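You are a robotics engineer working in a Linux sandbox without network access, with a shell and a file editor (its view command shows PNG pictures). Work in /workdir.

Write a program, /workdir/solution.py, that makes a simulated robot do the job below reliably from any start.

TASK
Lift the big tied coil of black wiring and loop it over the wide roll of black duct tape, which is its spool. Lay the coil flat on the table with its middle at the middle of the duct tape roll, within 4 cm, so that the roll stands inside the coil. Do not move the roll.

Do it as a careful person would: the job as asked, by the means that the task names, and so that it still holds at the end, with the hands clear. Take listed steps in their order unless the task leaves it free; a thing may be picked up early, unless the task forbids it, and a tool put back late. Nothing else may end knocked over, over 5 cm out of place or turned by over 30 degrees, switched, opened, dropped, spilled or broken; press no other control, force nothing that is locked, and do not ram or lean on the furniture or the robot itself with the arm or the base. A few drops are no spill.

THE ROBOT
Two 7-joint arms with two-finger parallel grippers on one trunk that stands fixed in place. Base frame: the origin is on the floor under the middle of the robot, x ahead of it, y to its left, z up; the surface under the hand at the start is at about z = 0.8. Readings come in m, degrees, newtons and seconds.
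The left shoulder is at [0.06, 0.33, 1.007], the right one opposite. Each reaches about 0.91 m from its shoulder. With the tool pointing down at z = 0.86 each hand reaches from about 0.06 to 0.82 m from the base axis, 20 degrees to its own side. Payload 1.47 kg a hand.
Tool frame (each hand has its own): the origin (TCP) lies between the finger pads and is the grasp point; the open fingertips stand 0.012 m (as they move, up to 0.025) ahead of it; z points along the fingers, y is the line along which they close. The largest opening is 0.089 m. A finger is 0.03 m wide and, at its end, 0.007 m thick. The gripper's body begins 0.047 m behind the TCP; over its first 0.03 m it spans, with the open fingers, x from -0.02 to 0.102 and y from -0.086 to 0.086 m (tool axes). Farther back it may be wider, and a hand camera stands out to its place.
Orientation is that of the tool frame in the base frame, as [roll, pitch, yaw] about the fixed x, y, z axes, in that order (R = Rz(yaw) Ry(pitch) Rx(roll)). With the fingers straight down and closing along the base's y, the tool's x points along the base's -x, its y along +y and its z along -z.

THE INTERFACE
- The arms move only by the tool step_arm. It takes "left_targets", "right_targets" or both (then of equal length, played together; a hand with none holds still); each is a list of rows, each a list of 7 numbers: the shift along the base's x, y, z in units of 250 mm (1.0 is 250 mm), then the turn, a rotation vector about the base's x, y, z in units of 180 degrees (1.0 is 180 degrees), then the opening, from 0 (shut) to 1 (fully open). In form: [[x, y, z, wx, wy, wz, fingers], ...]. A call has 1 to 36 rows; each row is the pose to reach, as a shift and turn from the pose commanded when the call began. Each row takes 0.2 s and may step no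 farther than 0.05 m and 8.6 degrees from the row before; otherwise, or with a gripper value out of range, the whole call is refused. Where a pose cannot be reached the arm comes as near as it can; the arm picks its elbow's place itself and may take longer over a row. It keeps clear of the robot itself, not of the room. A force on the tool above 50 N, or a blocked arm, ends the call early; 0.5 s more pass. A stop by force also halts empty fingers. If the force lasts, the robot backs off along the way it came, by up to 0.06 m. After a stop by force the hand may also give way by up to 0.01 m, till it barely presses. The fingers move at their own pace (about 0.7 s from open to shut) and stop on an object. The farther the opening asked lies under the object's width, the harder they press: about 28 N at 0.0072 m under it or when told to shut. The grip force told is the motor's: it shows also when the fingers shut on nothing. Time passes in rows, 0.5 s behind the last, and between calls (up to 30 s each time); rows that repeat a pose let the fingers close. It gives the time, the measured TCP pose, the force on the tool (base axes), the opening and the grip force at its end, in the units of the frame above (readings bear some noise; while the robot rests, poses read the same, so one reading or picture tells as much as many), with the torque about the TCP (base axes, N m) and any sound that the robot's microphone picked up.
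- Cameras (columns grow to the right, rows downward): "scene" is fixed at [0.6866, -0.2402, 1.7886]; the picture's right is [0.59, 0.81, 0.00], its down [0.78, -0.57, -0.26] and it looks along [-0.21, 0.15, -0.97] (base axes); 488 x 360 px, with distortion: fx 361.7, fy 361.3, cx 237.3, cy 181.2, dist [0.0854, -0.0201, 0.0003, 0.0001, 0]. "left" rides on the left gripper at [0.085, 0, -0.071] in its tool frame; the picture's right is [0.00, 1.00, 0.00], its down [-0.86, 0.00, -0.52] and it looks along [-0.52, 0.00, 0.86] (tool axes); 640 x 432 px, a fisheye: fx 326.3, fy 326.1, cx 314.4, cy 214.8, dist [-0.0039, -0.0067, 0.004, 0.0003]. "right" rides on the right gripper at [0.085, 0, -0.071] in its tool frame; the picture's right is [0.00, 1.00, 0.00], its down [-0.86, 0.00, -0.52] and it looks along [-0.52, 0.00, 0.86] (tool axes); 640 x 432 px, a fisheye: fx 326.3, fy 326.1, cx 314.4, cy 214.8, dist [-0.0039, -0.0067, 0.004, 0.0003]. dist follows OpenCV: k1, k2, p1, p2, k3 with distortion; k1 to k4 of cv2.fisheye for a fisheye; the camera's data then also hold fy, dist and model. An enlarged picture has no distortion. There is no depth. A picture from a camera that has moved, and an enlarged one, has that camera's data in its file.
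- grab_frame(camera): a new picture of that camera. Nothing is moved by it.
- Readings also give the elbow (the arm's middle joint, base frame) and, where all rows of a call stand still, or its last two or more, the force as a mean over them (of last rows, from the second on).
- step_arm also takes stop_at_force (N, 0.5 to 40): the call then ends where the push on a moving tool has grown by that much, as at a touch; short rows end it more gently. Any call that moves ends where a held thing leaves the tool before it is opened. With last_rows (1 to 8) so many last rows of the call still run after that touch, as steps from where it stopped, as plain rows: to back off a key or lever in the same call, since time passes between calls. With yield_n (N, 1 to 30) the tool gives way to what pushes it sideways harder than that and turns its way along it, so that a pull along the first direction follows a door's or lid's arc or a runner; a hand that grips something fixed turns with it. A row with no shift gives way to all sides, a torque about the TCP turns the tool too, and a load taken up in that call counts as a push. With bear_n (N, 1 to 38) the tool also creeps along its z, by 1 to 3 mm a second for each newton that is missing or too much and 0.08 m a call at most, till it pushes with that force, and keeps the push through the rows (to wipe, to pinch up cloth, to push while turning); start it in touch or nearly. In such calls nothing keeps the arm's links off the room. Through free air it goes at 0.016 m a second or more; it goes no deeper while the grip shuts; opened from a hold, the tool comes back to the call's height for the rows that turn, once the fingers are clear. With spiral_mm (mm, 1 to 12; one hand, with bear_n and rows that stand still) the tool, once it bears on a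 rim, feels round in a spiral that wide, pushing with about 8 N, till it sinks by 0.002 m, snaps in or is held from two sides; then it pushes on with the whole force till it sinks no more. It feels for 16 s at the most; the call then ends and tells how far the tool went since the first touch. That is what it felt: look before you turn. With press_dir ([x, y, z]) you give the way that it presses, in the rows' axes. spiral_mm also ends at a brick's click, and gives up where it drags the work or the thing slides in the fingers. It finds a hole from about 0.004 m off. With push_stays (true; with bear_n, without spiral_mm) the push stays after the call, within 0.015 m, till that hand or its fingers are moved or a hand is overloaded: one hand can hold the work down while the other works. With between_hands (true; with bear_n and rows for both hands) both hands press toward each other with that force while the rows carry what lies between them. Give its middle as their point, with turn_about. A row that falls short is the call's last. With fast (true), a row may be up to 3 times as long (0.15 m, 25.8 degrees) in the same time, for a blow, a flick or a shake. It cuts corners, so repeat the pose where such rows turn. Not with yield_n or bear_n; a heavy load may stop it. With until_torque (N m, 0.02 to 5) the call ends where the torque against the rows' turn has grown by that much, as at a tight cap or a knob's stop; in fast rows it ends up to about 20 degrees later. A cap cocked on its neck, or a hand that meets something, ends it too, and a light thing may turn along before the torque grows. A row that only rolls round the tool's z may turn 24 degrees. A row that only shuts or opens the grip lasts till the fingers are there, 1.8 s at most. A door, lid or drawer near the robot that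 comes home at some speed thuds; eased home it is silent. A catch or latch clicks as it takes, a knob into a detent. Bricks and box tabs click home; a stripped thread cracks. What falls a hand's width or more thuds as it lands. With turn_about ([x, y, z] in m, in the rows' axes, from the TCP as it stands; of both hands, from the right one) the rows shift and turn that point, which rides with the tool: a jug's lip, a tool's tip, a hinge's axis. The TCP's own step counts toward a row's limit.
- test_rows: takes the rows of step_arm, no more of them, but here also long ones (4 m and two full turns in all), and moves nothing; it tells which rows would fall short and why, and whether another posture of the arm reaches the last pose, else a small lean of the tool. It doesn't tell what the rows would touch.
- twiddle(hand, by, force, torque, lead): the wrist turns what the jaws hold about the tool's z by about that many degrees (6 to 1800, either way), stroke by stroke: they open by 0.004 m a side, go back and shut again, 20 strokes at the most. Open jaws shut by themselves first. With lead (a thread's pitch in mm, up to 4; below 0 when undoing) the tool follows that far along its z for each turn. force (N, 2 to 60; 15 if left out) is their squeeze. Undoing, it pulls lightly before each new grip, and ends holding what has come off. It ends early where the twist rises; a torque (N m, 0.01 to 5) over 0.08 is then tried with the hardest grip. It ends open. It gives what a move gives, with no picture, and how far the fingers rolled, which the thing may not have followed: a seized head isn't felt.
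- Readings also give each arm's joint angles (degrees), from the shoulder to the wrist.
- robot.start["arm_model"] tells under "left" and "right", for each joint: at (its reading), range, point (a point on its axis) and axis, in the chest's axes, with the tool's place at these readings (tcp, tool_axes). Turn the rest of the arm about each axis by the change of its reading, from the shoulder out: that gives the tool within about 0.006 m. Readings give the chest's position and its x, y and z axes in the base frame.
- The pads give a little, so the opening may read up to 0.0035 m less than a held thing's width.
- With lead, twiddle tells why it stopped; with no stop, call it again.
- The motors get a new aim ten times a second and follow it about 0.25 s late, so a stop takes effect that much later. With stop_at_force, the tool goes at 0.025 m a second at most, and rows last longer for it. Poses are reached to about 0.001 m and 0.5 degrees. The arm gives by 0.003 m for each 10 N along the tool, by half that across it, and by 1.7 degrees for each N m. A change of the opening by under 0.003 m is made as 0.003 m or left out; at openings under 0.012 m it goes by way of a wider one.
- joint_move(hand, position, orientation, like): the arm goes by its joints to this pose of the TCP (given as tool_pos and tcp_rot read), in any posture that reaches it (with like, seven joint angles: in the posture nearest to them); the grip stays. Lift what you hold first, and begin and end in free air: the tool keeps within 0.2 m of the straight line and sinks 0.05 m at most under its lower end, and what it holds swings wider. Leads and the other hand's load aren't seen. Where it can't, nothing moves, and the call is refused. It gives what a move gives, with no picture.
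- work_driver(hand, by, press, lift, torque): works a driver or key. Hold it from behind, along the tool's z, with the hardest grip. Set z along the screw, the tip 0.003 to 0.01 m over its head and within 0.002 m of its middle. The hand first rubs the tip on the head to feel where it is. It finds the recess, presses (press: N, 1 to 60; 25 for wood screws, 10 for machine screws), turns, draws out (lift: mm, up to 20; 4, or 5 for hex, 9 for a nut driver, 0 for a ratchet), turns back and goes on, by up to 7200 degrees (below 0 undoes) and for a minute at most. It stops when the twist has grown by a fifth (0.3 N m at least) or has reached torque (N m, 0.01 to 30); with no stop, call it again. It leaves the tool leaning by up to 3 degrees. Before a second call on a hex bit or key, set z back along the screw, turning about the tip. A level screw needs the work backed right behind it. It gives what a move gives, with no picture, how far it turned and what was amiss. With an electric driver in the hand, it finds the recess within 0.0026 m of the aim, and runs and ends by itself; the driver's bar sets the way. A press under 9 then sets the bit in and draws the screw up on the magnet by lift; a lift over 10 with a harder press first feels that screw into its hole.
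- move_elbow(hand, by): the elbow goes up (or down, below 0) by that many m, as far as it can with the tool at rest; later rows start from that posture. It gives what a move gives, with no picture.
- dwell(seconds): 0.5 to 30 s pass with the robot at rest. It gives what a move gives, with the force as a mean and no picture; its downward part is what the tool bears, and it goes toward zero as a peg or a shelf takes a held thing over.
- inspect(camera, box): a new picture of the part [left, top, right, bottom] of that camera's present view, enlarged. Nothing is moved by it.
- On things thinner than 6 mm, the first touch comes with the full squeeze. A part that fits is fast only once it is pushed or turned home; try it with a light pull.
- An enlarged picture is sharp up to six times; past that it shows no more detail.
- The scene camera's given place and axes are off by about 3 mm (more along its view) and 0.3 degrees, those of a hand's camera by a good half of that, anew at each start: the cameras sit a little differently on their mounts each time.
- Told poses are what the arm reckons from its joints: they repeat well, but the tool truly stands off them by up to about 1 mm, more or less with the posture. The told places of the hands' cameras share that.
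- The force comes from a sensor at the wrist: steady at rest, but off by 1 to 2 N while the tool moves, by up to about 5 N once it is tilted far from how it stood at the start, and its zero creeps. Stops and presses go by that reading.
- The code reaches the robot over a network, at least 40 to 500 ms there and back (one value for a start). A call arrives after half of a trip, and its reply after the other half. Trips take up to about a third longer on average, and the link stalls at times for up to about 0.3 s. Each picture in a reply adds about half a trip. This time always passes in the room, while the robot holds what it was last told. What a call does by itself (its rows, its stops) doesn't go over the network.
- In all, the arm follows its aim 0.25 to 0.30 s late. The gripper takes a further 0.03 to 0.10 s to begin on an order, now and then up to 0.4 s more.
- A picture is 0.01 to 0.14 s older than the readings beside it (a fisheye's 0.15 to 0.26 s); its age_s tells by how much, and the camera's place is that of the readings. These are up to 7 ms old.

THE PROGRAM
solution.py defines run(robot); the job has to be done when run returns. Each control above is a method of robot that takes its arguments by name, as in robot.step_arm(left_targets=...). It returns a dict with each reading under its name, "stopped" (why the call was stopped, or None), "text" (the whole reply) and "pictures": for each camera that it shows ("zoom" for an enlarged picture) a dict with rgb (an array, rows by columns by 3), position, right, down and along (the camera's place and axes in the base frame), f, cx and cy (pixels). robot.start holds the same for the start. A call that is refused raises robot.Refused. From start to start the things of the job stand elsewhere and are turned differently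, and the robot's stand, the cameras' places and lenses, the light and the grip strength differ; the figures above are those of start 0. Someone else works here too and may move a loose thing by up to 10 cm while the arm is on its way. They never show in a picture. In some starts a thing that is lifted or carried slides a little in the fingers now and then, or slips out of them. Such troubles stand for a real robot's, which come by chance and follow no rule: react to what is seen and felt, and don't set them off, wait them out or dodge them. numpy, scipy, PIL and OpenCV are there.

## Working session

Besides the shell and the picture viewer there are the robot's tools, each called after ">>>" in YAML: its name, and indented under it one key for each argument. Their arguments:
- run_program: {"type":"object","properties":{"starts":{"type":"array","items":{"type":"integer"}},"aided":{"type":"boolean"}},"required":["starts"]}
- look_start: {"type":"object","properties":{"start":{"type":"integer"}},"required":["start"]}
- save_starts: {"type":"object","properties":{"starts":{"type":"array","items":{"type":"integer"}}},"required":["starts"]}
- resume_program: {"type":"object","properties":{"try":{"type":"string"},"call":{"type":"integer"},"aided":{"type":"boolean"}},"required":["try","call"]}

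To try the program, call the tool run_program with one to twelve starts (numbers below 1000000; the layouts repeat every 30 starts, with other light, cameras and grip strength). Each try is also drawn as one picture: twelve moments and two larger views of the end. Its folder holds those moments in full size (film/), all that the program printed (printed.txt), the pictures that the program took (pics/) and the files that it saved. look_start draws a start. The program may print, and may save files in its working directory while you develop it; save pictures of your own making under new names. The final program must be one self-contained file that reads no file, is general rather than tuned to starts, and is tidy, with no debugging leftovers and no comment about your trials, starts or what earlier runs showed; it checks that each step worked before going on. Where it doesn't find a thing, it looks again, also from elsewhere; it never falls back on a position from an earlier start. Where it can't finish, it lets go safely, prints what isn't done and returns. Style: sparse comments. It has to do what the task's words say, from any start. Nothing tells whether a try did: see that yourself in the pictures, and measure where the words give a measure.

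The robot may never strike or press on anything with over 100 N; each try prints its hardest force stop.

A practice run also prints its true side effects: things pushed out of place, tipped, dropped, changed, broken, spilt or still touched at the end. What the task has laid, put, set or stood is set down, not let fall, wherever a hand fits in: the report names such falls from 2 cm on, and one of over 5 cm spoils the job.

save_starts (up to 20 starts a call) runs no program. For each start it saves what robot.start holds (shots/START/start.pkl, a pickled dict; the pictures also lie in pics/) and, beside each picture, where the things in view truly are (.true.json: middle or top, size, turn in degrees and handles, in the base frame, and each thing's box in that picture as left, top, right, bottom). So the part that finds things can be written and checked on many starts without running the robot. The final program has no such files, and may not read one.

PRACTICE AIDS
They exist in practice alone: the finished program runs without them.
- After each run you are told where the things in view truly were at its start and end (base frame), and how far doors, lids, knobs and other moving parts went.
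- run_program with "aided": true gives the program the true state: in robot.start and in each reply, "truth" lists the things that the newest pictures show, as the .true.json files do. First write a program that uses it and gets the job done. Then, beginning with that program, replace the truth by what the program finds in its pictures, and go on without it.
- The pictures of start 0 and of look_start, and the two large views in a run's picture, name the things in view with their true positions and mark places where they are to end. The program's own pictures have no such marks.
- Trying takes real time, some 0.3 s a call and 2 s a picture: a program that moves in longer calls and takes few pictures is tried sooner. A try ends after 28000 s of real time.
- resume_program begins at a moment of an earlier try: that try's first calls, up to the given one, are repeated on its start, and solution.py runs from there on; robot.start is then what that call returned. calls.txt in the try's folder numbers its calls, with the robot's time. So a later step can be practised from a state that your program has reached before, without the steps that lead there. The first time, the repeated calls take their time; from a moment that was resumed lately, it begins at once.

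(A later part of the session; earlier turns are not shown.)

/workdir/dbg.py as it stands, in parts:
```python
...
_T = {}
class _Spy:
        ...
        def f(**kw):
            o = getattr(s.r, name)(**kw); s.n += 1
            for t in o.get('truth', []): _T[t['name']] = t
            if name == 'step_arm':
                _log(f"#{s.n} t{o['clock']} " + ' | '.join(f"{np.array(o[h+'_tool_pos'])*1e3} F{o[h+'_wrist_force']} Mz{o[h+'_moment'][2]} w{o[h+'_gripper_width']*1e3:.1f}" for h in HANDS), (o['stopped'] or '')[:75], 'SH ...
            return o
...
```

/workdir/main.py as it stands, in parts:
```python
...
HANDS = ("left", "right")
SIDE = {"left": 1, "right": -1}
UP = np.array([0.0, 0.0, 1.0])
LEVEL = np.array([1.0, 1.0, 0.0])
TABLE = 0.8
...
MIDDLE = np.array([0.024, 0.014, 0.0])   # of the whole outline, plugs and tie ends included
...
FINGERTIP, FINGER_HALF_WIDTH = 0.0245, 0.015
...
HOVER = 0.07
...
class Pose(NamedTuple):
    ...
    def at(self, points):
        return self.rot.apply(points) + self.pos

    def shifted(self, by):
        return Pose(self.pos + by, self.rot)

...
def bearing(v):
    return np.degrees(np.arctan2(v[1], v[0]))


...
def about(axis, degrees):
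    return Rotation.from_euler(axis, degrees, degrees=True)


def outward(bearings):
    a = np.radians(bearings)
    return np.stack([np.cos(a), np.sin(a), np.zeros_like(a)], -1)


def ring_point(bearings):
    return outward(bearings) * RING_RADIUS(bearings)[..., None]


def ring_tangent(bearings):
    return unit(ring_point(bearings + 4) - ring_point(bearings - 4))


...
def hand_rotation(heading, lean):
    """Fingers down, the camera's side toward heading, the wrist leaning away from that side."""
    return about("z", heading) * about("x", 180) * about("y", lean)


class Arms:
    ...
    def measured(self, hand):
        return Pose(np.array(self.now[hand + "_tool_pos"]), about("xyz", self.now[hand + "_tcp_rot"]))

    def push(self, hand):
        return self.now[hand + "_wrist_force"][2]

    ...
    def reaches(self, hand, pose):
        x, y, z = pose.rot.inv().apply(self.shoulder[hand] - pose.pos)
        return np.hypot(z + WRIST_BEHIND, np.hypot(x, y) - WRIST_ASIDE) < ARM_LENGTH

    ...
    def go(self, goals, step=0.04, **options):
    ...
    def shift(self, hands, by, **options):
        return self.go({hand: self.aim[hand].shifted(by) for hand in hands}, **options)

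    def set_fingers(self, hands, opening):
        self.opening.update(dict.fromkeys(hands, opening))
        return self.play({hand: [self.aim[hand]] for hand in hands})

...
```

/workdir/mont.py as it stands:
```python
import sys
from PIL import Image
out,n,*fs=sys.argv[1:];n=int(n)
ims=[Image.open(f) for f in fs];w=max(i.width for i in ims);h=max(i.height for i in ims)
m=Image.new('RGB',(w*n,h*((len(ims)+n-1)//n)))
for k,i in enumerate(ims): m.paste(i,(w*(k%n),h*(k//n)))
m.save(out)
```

View /workdir/pics/a.png

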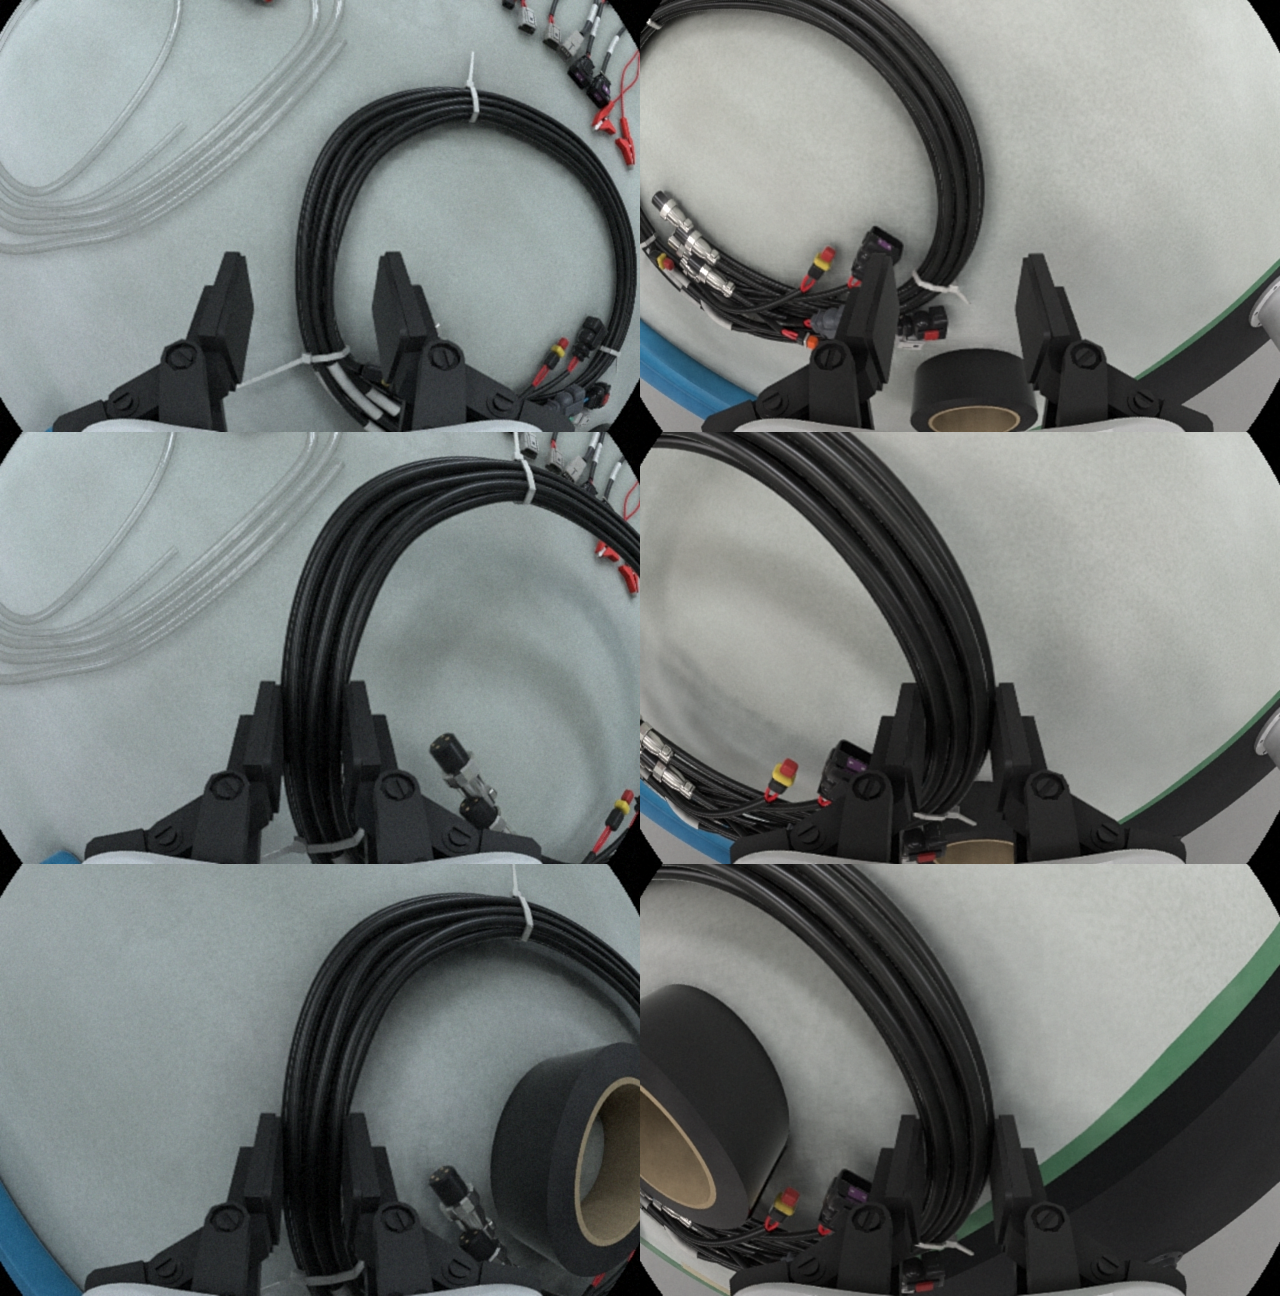

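View /workdir/pics/o.png

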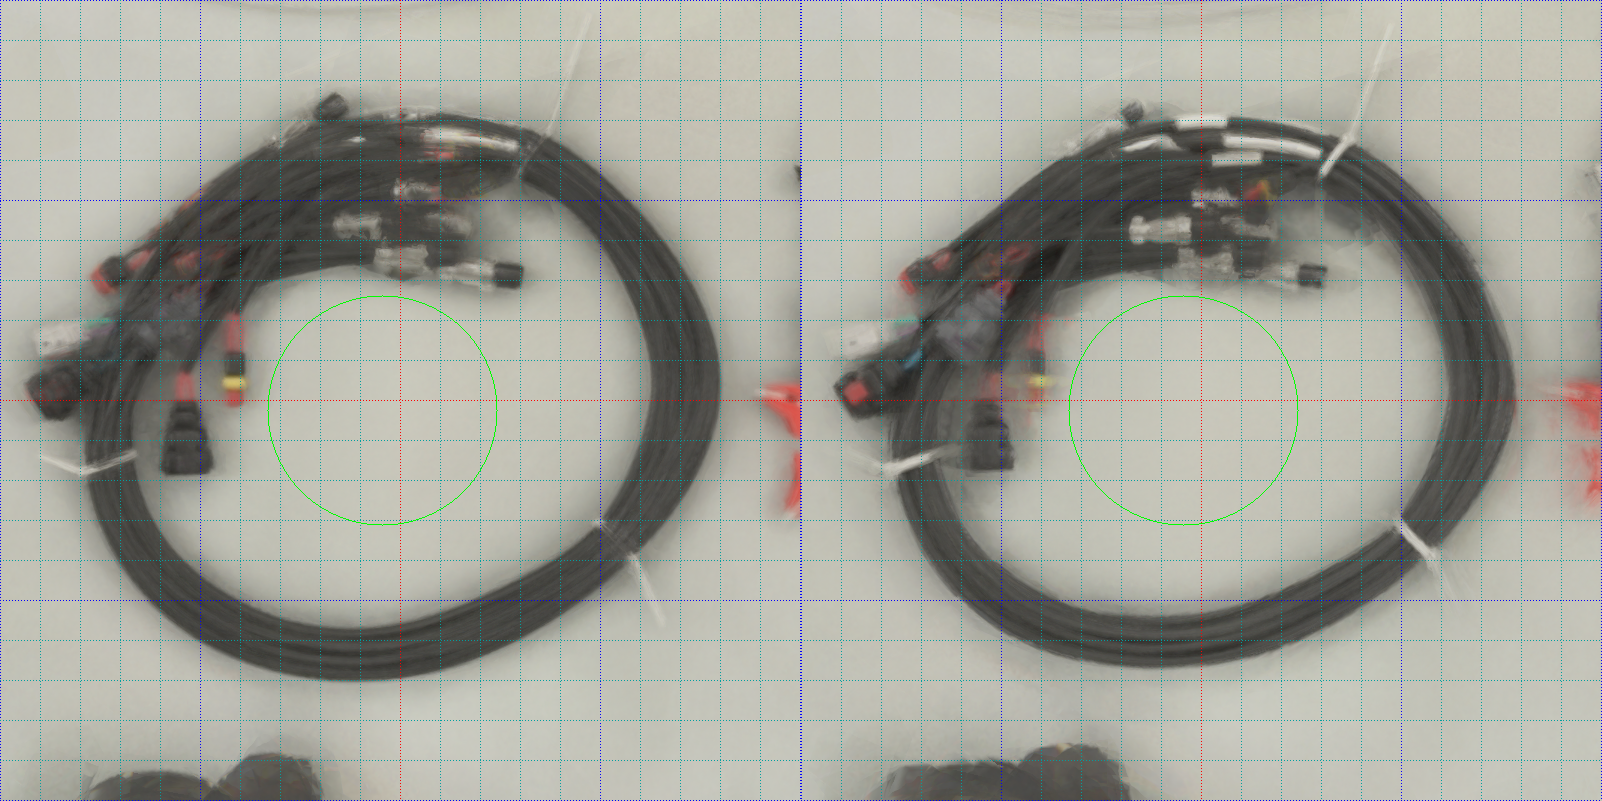

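```bash
cd /workdir && cat runs/008_start0/printed.txt; grep -v SEE runs/008_start0/log.txt | cut -c1-200 | awk 'NR<=200' | grep -n -B3 "left the tool" | head -60
```

```text
Starting over: the hands did not get over the coil.
Starting over: the hands did not get over the coil.
Starting over: the left hand has no hold on the coil.
Starting over: the left hand has no hold on the coil.
Starting over: the left hand has no hold on the coil.
Starting over: the coil or the roll is out of sight.
Starting over: the coil or the roll is out of sight.
Starting over: the coil or the roll is out of sight.
Not done: the coil is not laid around the roll, as it did not get there in several attempts.
50-#143 t209.3 [590.5 111.5 824.9] F[3.2, -1.5, 0.2] Mz0.07 w26.8 | [ 770.5 -108.3  826.8] F[-2.7, -0.3, 0.7] Mz0.63 w24.4   
51-#144 t211.3 [589.7 112.7 890.7] F[4.5, -1.5, -4.9] Mz0.09 w26.8 | [ 768.5 -108.2  888.9] F[-3.7, 0.7, -4.6] Mz0.55 w23.9   
52-#148 t214.5 [587.3 113.1 889.5] F[3.3, -0.4, -3.2] Mz0.24 w26.8 | [ 765.6 -107.8  904.3] F[-4.0, -0.9, -4.3] Mz0.65 w23.9   
53:#152 t219.6 [369.   23.1 890. ] F[-0.4, -0.2, 0.1] Mz0.01 w0.0 | [ 550.7 -198.2  908.1] F[-0.4, -1.3, -2.2] Mz-0.06 w22.9 stopped in row 9 (left hand): the held thing left the tool; the commanded p  
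--
65-#170 t246.4 [383.7  31.8 823.8] F[0.2, -0.3, 0.2] Mz0.0 w48.1 | [ 547.2 -203.2  822.8] F[-0.5, -0.4, 0.4] Mz0.02 w47.6 stopped in row 7 (right hand): the force on the tool changed by as much as   
66-#171 t247.4 [383.7  31.8 823.8] F[0.2, -0.4, 0.3] Mz-0.01 w48.1 | [ 547.3 -203.1  823.7] F[-0.2, -0.1, -0.3] Mz0.01 w47.6   
67-#172 t249.2 [383.8  31.7 825.2] F[-0.2, 0.5, 5.0] Mz0.04 w26.8 | [ 547.  -202.4  824.8] F[1.5, 1.3, 1.5] Mz-0.18 w26.0   
68:#173 t250.8 [384.1  32.3 876.8] F[-0.1, -0.3, 0.2] Mz-0.01 w0.0 | [ 546.3 -202.8  876.2] F[-0.4, 1.6, -5.0] Mz-0.11 w25.5 stopped in row 5 (left hand): the held thing left the tool; the commanded p  
--
85-#196 t283.0 [380.   30.4 823.9] F[-0.1, -0.1, 0.1] Mz-0.01 w48.1 | [ 543.9 -204.6  822.4] F[0.1, -0.3, 0.6] Mz0.0 w48.1 stopped in row 6 (right hand): the force on the tool changed by as much as   
86-#197 t284.0 [380.   30.4 823.9] F[-0.2, -0.3, 0.1] Mz-0.01 w48.1 | [ 543.9 -204.8  823.7] F[0.1, -0.3, -0.1] Mz0.0 w48.1   
87-#198 t285.8 [380.6  30.1 825.4] F[0.6, -0.8, 2.2] Mz0.02 w26.8 | [ 543.6 -204.   824.5] F[0.7, 0.0, -0.3] Mz-0.25 w26.5   
88:#199 t287.8 [380.4  30.5 892.2] F[0.0, 0.2, 0.5] Mz-0.01 w0.0 | [ 543.8 -204.6  891.5] F[-0.4, 0.3, -3.9] Mz-0.07 w25.5 stopped in row 6 (left hand): the held thing left the tool; the commanded p  
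```

```bash
cd /workdir && ls runs/005_start5; cat runs/005_start5/printed.txt | cut -c1-220 | head -70
```

```text
calls.txt
film
film.png
pics
printed.txt
solution.py
3.3 None []
   left [0.3746, 0.1157, 1.0676] [-179.9, 0.1, -180.0] F [0.0, 0.0, 0.0] M [0.01, 0.0, -0.01] 0.0887 0.0 [52.4, -20.0, -15.1, 119.7, -5.2, 79.6, -140.9]
   right [0.3618, -0.1494, 1.1012] [-180.0, 0.0, 80.0] F [0.0, 0.0, 0.0] M [0.01, 0.01, 0.01] 0.0527 0.1 [37.2, -24.2, -4.8, 118.3, -2.0, 85.9, -47.0]
{'stopped': None, 'text': 'right hand would fall short: row 2, 3 (row 2: the arm is stretched; short by 0.2 m and 0.0 degrees; another posture of the arm reaches the last pose)', 'right hand would fall short': 'row 2, 3 
{'stopped': None, 'text': 'every row is in reach', 'every row is in reach': '', 'truth': [{'name': 'wiring loom', 'centre': [0.65, -0.045, 0.818], 'size': [0.347, 0.329, 0.038], 'yaw': -90.0, 'tilt': 0, 'foot_top_z': [0.
===== 120 312 0
TRUTH {'name': 'wiring loom', 'centre': [0.65, -0.045, 0.818], 'size': [0.347, 0.329, 0.038], 'yaw': -90.0, 'tilt': 0, 'foot_top_z': [0.799, 0.838]}
8.5 None []
   left [0.5516, 0.0697, 0.9057] [179.9, 0.1, -142.7] F [0.3, -0.2, 0.2] M [0.04, 0.05, 0.0] 0.0527 0.2 [44.6, 20.6, -18.9, 101.7, 7.5, 59.0, -119.8]
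   right [0.7205, -0.1636, 0.9065] [179.8, 0.1, 41.4] F [-0.1, 0.0, -0.1] M [-0.01, -0.02, 0.0] 0.0527 0.1 [21.7, 49.3, -14.6, 55.4, 11.1, 76.5, -31.9]
11.0 None []
   left [0.5522, 0.0693, 0.8354] [179.9, 0.1, -142.7] F [0.3, -0.2, -0.2] M [0.03, 0.05, 0.01] 0.0527 0.1 [44.8, 26.6, -18.9, 105.7, 10.8, 49.6, -122.0]
   right [0.7209, -0.1644, 0.8347] [-179.8, -0.2, 41.4] F [-0.2, -0.1, 0.1] M [0.02, -0.02, 0.01] 0.0527 0.0 [21.8, 51.8, -13.5, 62.8, 11.8, 66.6, -32.8]
12.4 None []
   left [0.5521, 0.07, 0.8259] [-179.8, -0.3, -142.7] F [0.0, -0.3, 0.0] M [0.04, 0.0, 0.01] 0.0527 0.1 [44.2, 27.3, -18.3, 106.4, 11.6, 48.1, -122.7]
   right [0.7202, -0.1646, 0.8257] [-179.9, 0.1, 40.8] F [-0.1, -0.7, 0.0] M [0.06, 0.0, 0.0] 0.0527 0.0 [21.9, 52.4, -13.5, 63.3, 11.8, 65.7, -32.2]
13.9 None []
   left [0.5516, 0.0687, 0.826] [-179.8, -0.3, -143.8] F [-2.0, -2.1, 2.1] M [-0.06, 0.01, -0.61] 0.0267 27.4 [44.1, 27.2, -18.1, 106.4, 11.5, 48.1, -123.7]
   right [0.7191, -0.1614, 0.8258] [-179.8, 0.3, 41.4] F [-1.1, 2.8, 0.1] M [-0.08, 0.01, 0.27] 0.0251 27.8 [22.1, 52.5, -13.4, 63.0, 11.7, 66.0, -32.5]
16.0 None []
   left [0.5509, 0.0687, 0.8835] [-180.0, -0.4, -144.0] F [0.8, -3.3, -4.4] M [-0.12, -0.01, -0.84] 0.0257 28.5 [44.2, 22.2, -18.4, 103.3, 8.7, 56.0, -121.9]
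   right [0.719, -0.1615, 0.8825] [-179.7, 0.4, 41.5] F [-0.6, 3.4, -3.5] M [0.19, 0.13, 0.4] 0.0251 27.5 [21.4, 49.9, -13.3, 57.9, 10.6, 73.7, -31.8]
LIFTED
19.8 None []
   left [0.551, 0.0686, 0.8838] [-179.9, -0.4, -144.0] F [0.8, -3.5, -3.7] M [-0.05, 0.27, -0.63] 0.0257 27.9 [44.1, 22.1, -18.4, 103.4, 8.8, 55.9, -122.0]
   right [0.7192, -0.1616, 0.8829] [-179.8, 0.3, 41.6] F [-0.8, 3.4, -4.0] M [-0.01, -0.26, 0.18] 0.0251 28.0 [21.5, 49.9, -13.3, 58.0, 10.6, 73.6, -31.9]
TRUTH {'name': 'wiring loom', 'centre': [0.651, -0.045, 0.876], 'size': [0.347, 0.329, 0.038], 'yaw': -90.0, 'tilt': 0, 'foot_top_z': [0.856, 0.895]}
22.5 None []
   left [0.5518, 0.0688, 0.8267] [-179.8, -0.5, -144.1] F [0.5, -3.7, -4.0] M [-0.2, 0.06, -0.83] 0.0257 27.6 [44.5, 27.3, -18.6, 106.2, 12.0, 48.4, -124.2]
   right [0.7195, -0.162, 0.8259] [-179.8, 0.3, 41.5] F [-0.4, 3.4, -3.8] M [0.18, -0.07, 0.29] 0.0251 27.9 [21.5, 52.4, -12.5, 62.9, 10.9, 66.1, -32.2]
24.9 None []
   left [0.5521, 0.0689, 0.8259] [-179.7, -0.4, -144.4] F [0.0, 0.1, 0.1] M [-0.01, 0.0, 0.0] 0.0527 0.0 [44.4, 27.3, -18.5, 106.3, 12.0, 48.1, -124.6]
   right [0.7194, -0.162, 0.8258] [-179.8, 0.3, 41.6] F [-0.2, -0.1, 0.2] M [0.01, -0.02, 0.01] 0.0536 0.0 [21.6, 52.4, -12.5, 63.1, 10.9, 65.9, -32.3]
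26.9 None []
   left [0.5518, 0.0702, 0.9084] [-179.9, -0.1, -142.5] F [0.1, -0.2, 0.0] M [0.03, 0.03, -0.01] 0.0527 0.1 [44.9, 20.4, -19.4, 101.7, 7.9, 59.1, -120.0]
   right [0.7201, -0.1646, 0.9087] [-179.8, 0.3, 41.1] F [-0.2, 0.0, 0.1] M [-0.01, -0.02, 0.0] 0.0536 0.0 [20.5, 49.3, -12.5, 54.7, 9.7, 77.2, -31.1]
===== 120 312 25
TRUTH {'name': 'wiring loom', 'centre': [0.651, -0.045, 0.818], 'size': [0.347, 0.329, 0.038], 'yaw': -90.0, 'tilt': 0, 'foot_top_z': [0.799, 0.838]}
30.3 None []
   left [0.5529, 0.0692, 0.9061] [-179.9, 0.0, -142.5] F [0.2, 0.2, -0.2] M [-0.02, 0.03, 0.0] 0.0527 0.1 [44.7, 20.8, -19.3, 101.5, 8.0, 58.9, -120.0]
   right [0.7142, -0.1703, 0.9079] [179.9, -25.2, 41.1] F [0.1, -0.2, -0.1] M [0.04, -0.01, 0.05] 0.0536 0.2 [15.4, 28.8, -5.0, 95.7, 25.3, 35.9, -47.6]
31.9 None []
   left [0.5527, 0.0693, 0.8349] [-179.9, -0.1, -142.5] F [0.1, 0.0, -0.1] M [0.01, 0.01, -0.01] 0.0527 0.1 [45.1, 26.6, -19.3, 105.8, 11.4, 49.4, -122.3]
   right [0.714, -0.1716, 0.8387] [180.0, -25.2, 41.1] F [0.0, -0.1, 0.0] M [0.02, -0.02, 0.05] 0.0536 0.1 [13.4, 34.9, -1.8, 97.9, 28.7, 27.8, -52.3]
33.2 None []
   left [0.5525, 0.0696, 0.8251] [-179.9, -0.1, -143.0] F [0.0, 0.1, 0.1] M [0.01, 0.01, -0.01] 0.0527 0.2 [44.7, 27.5, -18.8, 106.2, 11.7, 48.1, -123.0]
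   right [0.7138, -0.1702, 0.8282] [-179.9, -24.6, 41.0] F [-0.4, -0.2, 0.2] M [0.05, -0.06, 0.04] 0.0536 0.0 [13.6, 36.1, -1.9, 97.4, 28.4, 27.5, -51.9]
34.8 None []
   left [0.5517, 0.0679, 0.8255] [-179.8, 0.0, -144.2] F [0.5, -3.1, 0.0] M [0.0, 0.13, -0.61] 0.0264 28.0 [44.7, 27.4, -18.5, 106.3, 11.5, 48.0, -123.9]
   right [0.7128, -0.1678, 0.8293] [180.0, -24.8, 41.5] F [-1.1, 2.2, 3.1] M [0.33, 0.25, 0.3] 0.0257 28.2 [13.6, 35.9, -1.6, 97.6, 28.5, 27.3, -52.3]
36.9 None []
   left [0.5506, 0.0678, 0.8817] [179.8, -0.3, -144.4] F [-0.6, -3.0, -4.4] M [-0.01, 0.12, -0.66] 0.0264 28.2 [44.7, 22.5, -18.9, 103.3, 8.8, 56.0, -122.2]
   right [0.7121, -0.1679, 0.8837] [-179.6, -24.5, 41.3] F [1.0, 2.7, -3.6] M [0.15, 0.02, 0.04] 0.0257 27.9 [14.5, 30.7, -3.5, 96.3, 25.4, 34.1, -48.3]
LIFTED
40.7 None []
   left [0.5511, 0.0675, 0.8826] [179.9, -0.4, -144.4] F [-0.4, -2.9, -4.6] M [-0.05, 0.01, -0.67] 0.0264 27.6 [44.6, 22.5, -18.8, 103.1, 8.9, 56.1, -122.3]
   right [0.7125, -0.1681, 0.8849] [-179.6, -24.6, 41.3] F [0.8, 2.6, -3.2] M [0.22, 0.16, 0.06] 0.0257 27.7 [14.5, 30.7, -3.5, 96.3, 25.4, 34.1, -48.3]
TRUTH {'name': 'wiring loom', 'centre': [0.651, -0.045, 0.874], 'size': [0.347, 0.329, 0.038], 'yaw': -89.0, 'tilt': 0, 'foot_top_z': [0.854, 0.895]}
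43.3 None []
   left [0.5506, 0.0676, 0.8267] [179.6, -0.3, -144.4] F [0.2, -3.5, -4.6] M [-0.04, 0.11, -0.67] 0.0264 27.7 [43.4, 27.2, -17.0, 105.9, 10.3, 48.9, -123.2]
   right [0.7126, -0.1678, 0.8294] [-179.7, -24.6, 41.4] F [0.4, 3.0, -3.1] M [0.24, 0.1, 0.17] 0.0257 28.3 [14.6, 35.9, -2.8, 97.4, 29.6, 28.2, -52.9]
45.6 None []
   left [0.5499, 0.0671, 0.8256] [179.8, -0.1, -145.1] F [0.3, 0.2, 0.2] M [-0.02, 0.05, 0.01] 0.0539 0.0 [43.3, 27.2, -16.8, 106.2, 10.1, 48.4, -123.7]
   right [0.7129, -0.1676, 0.8295] [-179.9, -24.7, 41.7] F [0.0, -0.4, 0.0] M [0.06, -0.02, 0.06] 0.0527 0.1 [14.5, 35.9, -2.7, 97.4, 29.6, 27.9, -53.1]
47.1 None []
   left [0.5523, 0.0698, 0.9102] [179.9, 0.1, -142.8] F [0.6, -0.1, 0.3] M [0.02, 0.1, -0.01] 0.0539 0.0 [43.3, 20.3, -17.6, 101.2, 6.9, 59.6, -119.6]
   right [0.7135, -0.1711, 0.9128] [-179.9, -24.7, 41.2] F [0.5, -0.3, 0.4] M [0.05, 0.07, 0.09] 0.0527 0.0 [15.8, 28.6, -5.6, 95.0, 24.8, 37.3, -47.2]
===== 120 295 0
TRUTH {'name': 'wiring loom', 'centre': [0.65, -0.045, 0.818], 'size': [0.347, 0.329, 0.038], 'yaw': -89.0, 'tilt': 0, 'foot_top_z': [0.799, 0.838]}
49.4 None []
```

```bash
cd /workdir && cat > probe_common.py <<'EOF'

def true_coil():
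    t=_T['wiring loom']; R=about('z',t['yaw']+90)
    return Pose((np.array(t['centre'])-R.apply(MIDDLE))*LEVEL+TABLE*UP,R)
def tip_len(w): return 0.025-0.0571+np.sqrt(0.0571**2-(w/2-0.007)**2)
def gpose(arms,hand,coil,point,along,w,minlean=0):
    point,along=coil.at(point),coil.rot.apply(along)
    if along@((point-arms.shoulder[hand])*LEVEL)<0: along=-along
    for lean in np.arange(minlean,51,2.0):
        rot=hand_rotation(bearing(along),lean)
        pose=Pose(point-rot.apply([-FINGER_HALF_WIDTH*min(1,lean/25),0,tip_len(w)]),rot)
        low=min(pose.at([[s*FINGER_HALF_WIDTH,0,tip_len(w)] for s in(-1,1)])[:,2])
        pose=pose.shifted((TABLE-low)*UP)
        if arms.reaches(hand,pose) and arms.reaches(hand,pose.shifted(HOVER*UP)): return pose
def tip_h(arms,hand):
    w=arms.now[hand+'_gripper_width']
    return min(arms.measured(hand).at([[s*FINGER_HALF_WIDTH,0,tip_len(w)] for s in(-1,1)])[:,2])-TABLE
def park(arms,hand):
    arms.go({hand:Pose(np.array([0.4,SIDE[hand]*0.4,1.05]),hand_rotation(0,0))})
EOF
cat > p1.py <<'EOF'
def run(robot):
    robot=_Spy(robot);arms=Arms(robot)
    out=lambda *a: print(*a,file=open('map.txt','a'))
    for h in HANDS: park(arms,h)
    def probe(hand,tag,point,along,op,w,hs):
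        arms.opening[hand]=op
        res=[]
        g=gpose(arms,hand,true_coil(),point,along,w)
        arms.go({hand:g.shifted(0.06*UP)})
        for h in hs:
            g=gpose(arms,hand,true_coil(),point,along,w)
            st=arms.go({hand:g.shifted(h*UP)},stop_at_force=8)
            if st: res.append('hit %.1f'%(1e3*tip_h(arms,hand)));break
            arms.set_fingers([hand],0)
            res.append('%.1f:%.1f(%.0f)'%(1e3*tip_h(arms,hand),1e3*arms.now[hand+'_gripper_width'],arms.push(hand)))
            arms.set_fingers([hand],op)
        arms.shift([hand],0.06*UP)
        out(hand,tag,'lean %.0f'%(180-g.tilt),*res,_T['wiring loom']['centre'],_T['wiring loom']['yaw'])
    HS=(0.016,0.012,0.009,0.006,0.003,0.0005)
    for b in range(118,226,7): probe('left',b,ring_point(float(b)),ring_tangent(float(b)),0.048,0.026,HS)
    park(arms,'left')
    for b in range(223,334,7): probe('right',b,ring_point(float(b)),ring_tangent(float(b)),0.052,0.026,HS)
    park(arms,'right')
    for b,r,d in ((48,0.1165,128),(40,0.112,122),(30,0.108,115)):
        probe('left',b,r*outward(float(b)),outward(float(d)),0.085,0.058,(0.024,0.02)+HS)
EOF
cat main.py dbg.py probe_common.py p1.py > solution.py
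```

```text
(no output)
```

>>> run_program:
  starts: [5]
  aided: true

```text
start 5: the program ran to its end; ended at 1071 s after 703 calls; force stops 3, the hardest at 50 N; side effects: none; picture: runs/010_start5/film.png
truly, at the start (base frame, m): wiring loom middle [0.65, -0.045, 0.818], turned -90.0 degrees; table edge strip top [0.32, -0.4, 0.8], turned -90.0 degrees; duct tape middle [0.384, -0.005, 0.824], turned -90.0 degrees; clip jaw lever middle [0.585, -0.26, 0.804], turned to -0.0 degrees (shut 0.0, open 26.0); crocodile clip middle [0.585, -0.273, 0.804], turned -90.0 degrees; clip jaw lever middle [0.619, -0.254, 0.804], turned to -0.0 degrees (shut 0.0, open 26.0); crocodile clip middle [0.626, -0.263, 0.804], turned -90.0 degrees; A15 big round plug middle [0.644, -0.286, 0.809], turned 5.0 degrees; A14 big round plug middle [0.67, -0.289, 0.809], turned -1.0 degrees; two-clip lead middle [0.604, -0.373, 0.802]; two-clip lead middle [0.611, -0.375, 0.803]
truly, at the end (base frame, m): wiring loom middle [0.59, -0.102, 0.818], turned -89.0 degrees; table edge strip top [0.32, -0.4, 0.8], turned -90.0 degrees; clip jaw lever middle [0.641, -0.269, 0.804], turned to -0.0 degrees (shut 0.0, open 26.0); A14 big round plug middle [0.686, -0.289, 0.809], turned -8.0 degrees; crocodile clip middle [0.644, -0.279, 0.804], turned -108.0 degrees; A11 pale grey plug middle [0.747, -0.279, 0.807], turned 29.0 degrees; clip jaw lever middle [0.594, -0.281, 0.804], turned to -0.0 degrees (shut 0.0, open 26.0); A12 grey plug middle [0.726, -0.291, 0.807], turned 15.0 degrees; A15 big round plug middle [0.663, -0.296, 0.809], turned -4.0 degrees; crocodile clip middle [0.598, -0.293, 0.805], turned -71.0 degrees; sensor lead housing middle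 [0.703, -0.305, 0.807], turned -9.0 degrees; A10 orange-sealed plug middle [0.77, -0.285, 0.806], turned 21.0 degrees; dust cap middle [0.911, -0.111, 0.809], turned -84.0 degrees; dust cap middle [0.922, -0.136, 0.808], turned -93.0 degrees; A09 pale grey plug middle [0.829, -0.298, 0.807], turned 18.0 degrees; duct tape middle [0.369, -0.005, 0.824], turned -89.0 degrees
truly, parts that move: clip jaw lever turns from 0 (shut) to 26 (open) degrees: -0 at the start, -0 to -0 on the way, -0 at the end; clip jaw lever turns from 0 (shut) to 26 (open) degrees: -0 at the start, -0 to -0 on the way, -0 at the end; clip jaw lever turns from 0 (shut) to 26 (open) degrees: -0 at the start, -0 to -0 on the way, -0 at the end; clip jaw lever turns from 0 (shut) to 26 (open) degrees: -0 at the start, -0 to -0 on the way, -0 at the end; clip jaw lever turns from 0 (shut) to 26 (open) degrees: -0 at the start, -0 to -0 on the way, -0 at the end; clip jaw lever turns from 0 (shut) to 26 (open) degrees: -0 at the start, -0 to -0 on the way, -0 at the end; clip jaw lever turns from 0 (shut) to 26 (open) degrees: -0 at the start, -0 to -0 on the way, -0 at the end; clip jaw lever turns from 0 (shut) to 26 (open) degrees: -0 at the start, -0 to -0 on the way, -0 at the end
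```

```bash
cd /workdir && cat runs/010_start5/map.txt
```

```text
left 118 lean 0 17.0:0.0(1) 12.8:18.9(0) 8.9:23.6(1) 6.3:26.0(0) 3.3:25.7(-0) 0.9:25.7(0) [0.647, -0.04, 0.818] -90.0
left 125 lean 0 16.6:0.0(1) 12.7:20.8(1) 9.5:24.8(0) 6.5:26.7(0) 3.5:26.7(5) 1.1:26.7(5) [0.646, -0.038, 0.818] -90.0
left 132 lean 0 16.3:0.0(1) 12.0:19.2(1) 9.3:23.6(1) 6.0:26.0(1) 3.8:26.0(-0) 0.9:26.4(2) [0.642, -0.035, 0.818] -90.0
left 139 lean 0 16.4:0.0(0) 12.2:20.5(0) 10.2:23.6(2) 6.5:27.9(0) 3.1:27.9(0) 1.0:27.6(0) [0.641, -0.034, 0.818] -90.0
left 146 lean 0 16.2:0.0(-0) 12.8:19.2(2) 9.5:24.5(1) 6.4:27.6(-0) 3.3:27.6(-0) 1.1:27.6(0) [0.636, -0.032, 0.818] -90.0
left 153 lean 0 16.6:0.0(-0) 15.9:13.6(6) 10.0:23.9(2) 6.9:27.6(2) 3.4:27.6(1) 1.4:27.6(-0) [0.632, -0.031, 0.818] -91.0
left 160 lean 0 16.6:0.0(0) 13.1:19.2(1) 10.4:23.2(3) 6.7:27.9(0) 4.1:27.9(2) 0.8:27.9(-0) [0.627, -0.031, 0.818] -91.0
left 167 lean 0 16.4:0.0(1) 12.3:19.5(1) 10.7:22.0(3) 6.1:27.3(1) 3.2:27.3(4) 1.1:27.3(5) [0.622, -0.031, 0.818] -91.0
left 174 lean 0 16.6:0.0(1) 12.6:20.8(0) 9.8:25.1(1) 6.6:28.5(-0) 3.9:28.5(-0) 1.5:28.5(0) [0.618, -0.032, 0.818] -92.0
left 181 lean 0 16.6:0.0(1) 13.1:18.9(2) 10.2:23.6(2) 6.6:27.3(0) 3.4:27.3(-0) 1.0:27.3(3) [0.611, -0.032, 0.818] -91.0
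left 188 lean 0 16.6:0.0(0) 12.8:21.1(0) 9.9:25.1(1) 6.8:28.5(0) 3.6:28.5(-0) 1.1:28.5(0) [0.607, -0.033, 0.818] -91.0
left 195 lean 0 16.5:0.0(2) 12.3:20.5(1) 9.8:24.5(1) 6.4:27.9(0) 3.8:27.6(0) 1.6:27.6(1) [0.604, -0.034, 0.818] -91.0
left 202 lean 0 16.6:0.0(1) 12.1:20.5(1) 9.5:24.5(1) 6.3:27.3(0) 3.2:27.3(0) 0.9:27.3(1) [0.602, -0.034, 0.818] -91.0
left 209 lean 0 16.9:0.0(1) 12.5:19.5(2) 10.3:23.2(2) 6.4:27.3(0) 2.9:27.3(0) 1.1:27.3(0) [0.6, -0.036, 0.818] -91.0
left 216 lean 0 15.5:14.3(0) 12.2:20.1(0) 9.3:23.2(0) 6.2:25.7(0) 2.9:25.7(0) 1.0:25.7(1) [0.598, -0.037, 0.818] -91.0
left 223 lean 0 16.0:13.3(0) 11.9:19.5(0) 8.9:23.6(1) 5.8:25.1(0) 3.2:25.7(0) 1.0:25.7(0) [0.595, -0.04, 0.818] -92.0
right 223 lean 0 16.4:12.1(0) 12.5:18.3(0) 9.7:22.0(1) 6.6:25.7(0) 3.2:25.1(0) 0.6:25.1(0) [0.593, -0.042, 0.818] -92.0
right 230 lean 0 16.8:0.0(3) 17.5:0.0(0) 16.6:0.0(19) hit 12.5 [0.593, -0.042, 0.818] -92.0
right 237 lean 0 16.9:0.0(3) 17.1:0.0(3) 16.7:0.0(14) 15.4:25.1(2) hit 11.9 [0.592, -0.043, 0.818] -92.0
right 244 lean 0 16.6:0.0(4) 12.4:19.5(5) 7.3:29.1(0) 4.6:29.1(0) 1.3:29.1(1) 0.6:29.1(4) [0.59, -0.048, 0.818] -93.0
right 251 lean 0 16.0:0.0(4) 12.6:18.3(6) 11.3:22.0(8) 5.1:31.6(0) 1.8:31.3(0) 0.9:31.9(5) [0.59, -0.052, 0.818] -94.0
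right 258 lean 0 15.6:0.0(3) 13.9:18.3(8) 7.9:33.2(0) 5.2:34.7(1) 2.2:34.7(1) 0.9:34.7(3) [0.589, -0.058, 0.818] -95.0
right 265 lean 0 15.1:0.0(0) 15.0:0.0(2) 11.6:25.7(6) 7.4:35.3(2) 4.1:36.3(0) 1.0:36.0(0) [0.588, -0.063, 0.818] -96.0
right 272 lean 0 15.4:0.0(0) 14.5:0.0(5) 12.0:25.7(6) 7.2:36.0(0) 5.2:36.3(4) 1.7:36.9(2) [0.588, -0.067, 0.818] -95.0
right 279 lean 0 16.1:0.0(0) 14.6:0.0(5) 10.7:28.5(3) 6.6:35.7(0) 4.4:36.0(3) 1.2:36.0(0) [0.585, -0.072, 0.818] -92.0
right 286 lean 0 16.0:0.0(0) 14.9:0.0(6) 10.2:29.1(3) 8.7:30.7(5) 8.6:31.3(8) hit 8.7 [0.585, -0.076, 0.818] -91.0
right 293 lean 0 16.0:0.0(0) 15.7:0.0(6) 9.8:27.6(2) 9.6:27.6(7) 9.6:27.6(8) hit 9.2 [0.584, -0.08, 0.818] -88.0
right 300 lean 0 16.5:0.0(2) 11.9:22.9(1) 9.1:26.0(2) 5.8:29.1(2) 3.1:29.1(1) 0.6:29.1(2) [0.587, -0.084, 0.818] -88.0
right 307 lean 0 16.5:0.0(2) 11.6:22.9(1) 8.8:26.0(1) 6.3:27.3(1) 2.6:27.3(0) 0.8:27.3(1) [0.59, -0.087, 0.818] -86.0
right 314 lean 0 17.0:0.0(3) 11.9:20.5(2) 9.2:22.3(2) 5.9:23.6(0) 2.6:23.6(1) 0.6:23.6(1) [0.597, -0.088, 0.818] -88.0
right 321 lean 0 16.9:0.0(2) 11.2:20.8(1) 8.9:23.2(2) 6.1:24.5(1) 3.0:23.9(1) 0.7:23.9(2) [0.6, -0.089, 0.818] -86.0
right 328 lean 0 17.2:0.0(3) 16.8:0.0(8) 16.2:0.0(11) 15.6:16.7(15) hit 15.4 [0.613, -0.092, 0.818] -80.0
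left 48 lean 0 25.6:22.9(5) 18.9:46.5(2) 16.1:50.5(2) 13.2:53.9(2) 10.4:55.5(2) 7.1:58.3(1) 4.3:59.5(2) 2.3:59.5(2) [0.612, -0.094, 0.818] -83.0
left 40 lean 2 25.0:23.6(5) 19.8:45.6(2) 15.2:49.6(0) 12.7:49.6(3) 12.2:49.6(6) 7.2:61.7(-0) 6.2:61.1(4) 3.2:65.1(2) [0.608, -0.096, 0.818] -83.0
left 30 lean 4 25.8:16.7(5) 25.1:18.0(9) 16.4:52.7(0) 15.6:52.4(4) 13.3:59.2(4) 13.6:58.9(7) 9.9:74.4(2) 6.7:75.6(0) [0.59, -0.102, 0.818] -89.0
```

```bash
cd /workdir && ls runs/008_start0/pics | grep png | tr '\n' ' ' | tail -c 900; echo; tail -n 48 runs/008_start0/log.txt | cut -c1-210 | grep -B1 SEE
```

```text
3_scene.png 144_left.png 145_right.png 148_scene.png 149_left.png 150_right.png 153_scene.png 154_left.png 155_right.png 165_scene.png 166_left.png 167_right.png 169_scene.png 170_left.png 171_right.png 180_scene.png 181_left.png 182_right.png 184_scene.png 185_left.png 186_right.png 208_scene.png 209_left.png 210_right.png 212_scene.png 213_left.png 214_right.png 236_scene.png 237_left.png 238_right.png 240_scene.png 241_left.png 242_right.png 251_scene.png 252_left.png 253_right.png 254_scene.png 255_left.png 256_right.png 269_scene.png 270_left.png 271_right.png 273_scene.png 274_left.png 275_right.png 284_scene.png 285_left.png 286_right.png 287_scene.png 288_left.png 289_right.png 296_scene.png 297_left.png 298_right.png 300_scene.png 301_left.png 302_right.png 311_scene.png 312_left.png 313_right.png 314_scene.png 315_left.png 316_right.png 321_scene.png 322_left.png 323_right.png 
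#242 t349.6 [368.9  23.3 960.4] F[-0.1, -0.3, 0.2] Mz-0.01 w48.1 | [ 543.5 -204.4  959.9] F[0.0, -0.1, -0.3] Mz0.0 w48.4   
  SEE coil [475.2 -84.5 817.5] hd 0.2 tilt 0.5 roll [ 415.4 -106.5] share 0.76 1.00 ERR coil [-1.8  0.5 -0.5] rel [-2.2 -0.1] true yaw 1.0 tilt 0
#246 t352.0 [365.6  23.2 894. ] F[-0.2, 0.0, 0.2] Mz-0.01 w48.1 | [ 546.6 -200.3  894.1] F[-0.2, -0.3, -0.1] Mz0.01 w48.4   
  SEE coil [474.3 -86.9 820.4] hd -1.3 tilt 2.4 roll [ 415.4 -106.8] share 0.60 1.00 ERR coil [-2.7 -1.9  2.4] rel [-3.2 -2.1] true yaw 1.0 tilt 0
--
#257 t366.8 [368.8  23.7 889.1] F[1.5, -3.2, -4.6] Mz-0.13 w26.5 | [ 541.7 -203.3  888.2] F[-1.8, 2.6, -2.8] Mz0.04 w26.5   
  SEE failed False True [[0.476, -0.085, 0.879], [0.415, -0.107, 0.824]]
  SEE failed False True [[0.476, -0.085, 0.879], [0.415, -0.107, 0.824]]
--
#269 t384.1 [369.2  23.9 960.3] F[-0.4, -0.7, 0.1] Mz-0.01 w48.1 | [ 542.6 -203.6  959.3] F[-0.3, -0.1, -0.2] Mz0.0 w48.4   
  SEE coil [473.7 -85.3 817.8] hd 0.1 tilt 1.1 roll [ 415.4 -106.3] share 0.78 1.00 ERR coil [-2.3  0.7 -0.2] rel [-2.7 -0. ] true yaw 1.0 tilt 0
#273 t386.6 [364.9  23.1 894.6] F[-0.4, -0.4, 0.3] Mz-0.01 w48.1 | [ 545.8 -200.7  894.7] F[0.1, 0.1, -0.1] Mz0.0 w48.4   
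  SEE coil [473.  -86.9 820.5] hd -0.7 tilt 2.5 roll [ 415.3 -106.7] share 0.60 1.00 ERR coil [-3.  -0.9  2.5] rel [-3.3 -1.2] true yaw 1.0 tilt 0
--
#284 t401.1 [367.3  23.5 889.3] F[1.9, -4.9, -5.2] Mz-0.15 w26.8 | [ 542.8 -201.9  887.1] F[-1.8, 3.6, -2.8] Mz-0.1 w25.5   
  SEE failed False True [[0.475, -0.084, 0.881], [0.415, -0.107, 0.824]]
  SEE failed False True [[0.475, -0.084, 0.88], [0.415, -0.107, 0.824]]
--
#294 t416.3 [367.1  24.3 959.8] F[-0.2, -0.2, -0.2] Mz-0.01 w48.1 | [ 543.2 -201.6  959.7] F[0.3, 0.2, -0.3] Mz0.01 w48.1   
  SEE coil [473.2 -84.8 817.8] hd 0.3 tilt 1.0 roll [ 415.4 -106.3] share 0.82 1.00 ERR coil [-1.8  0.2 -0.2] rel [-2.2 -0.6] true yaw 1.0 tilt 0
```

```bash
cd /workdir && P=runs/008_start0/pics; python3 mont.py pics/a.png 3 $P/236_scene.png $P/237_left.png $P/238_right.png $P/251_scene.png $P/252_left.png $P/253_right.png $P/148_scene.png $P/149_left.png $P/150_right.png
```

```text
(no output)
```

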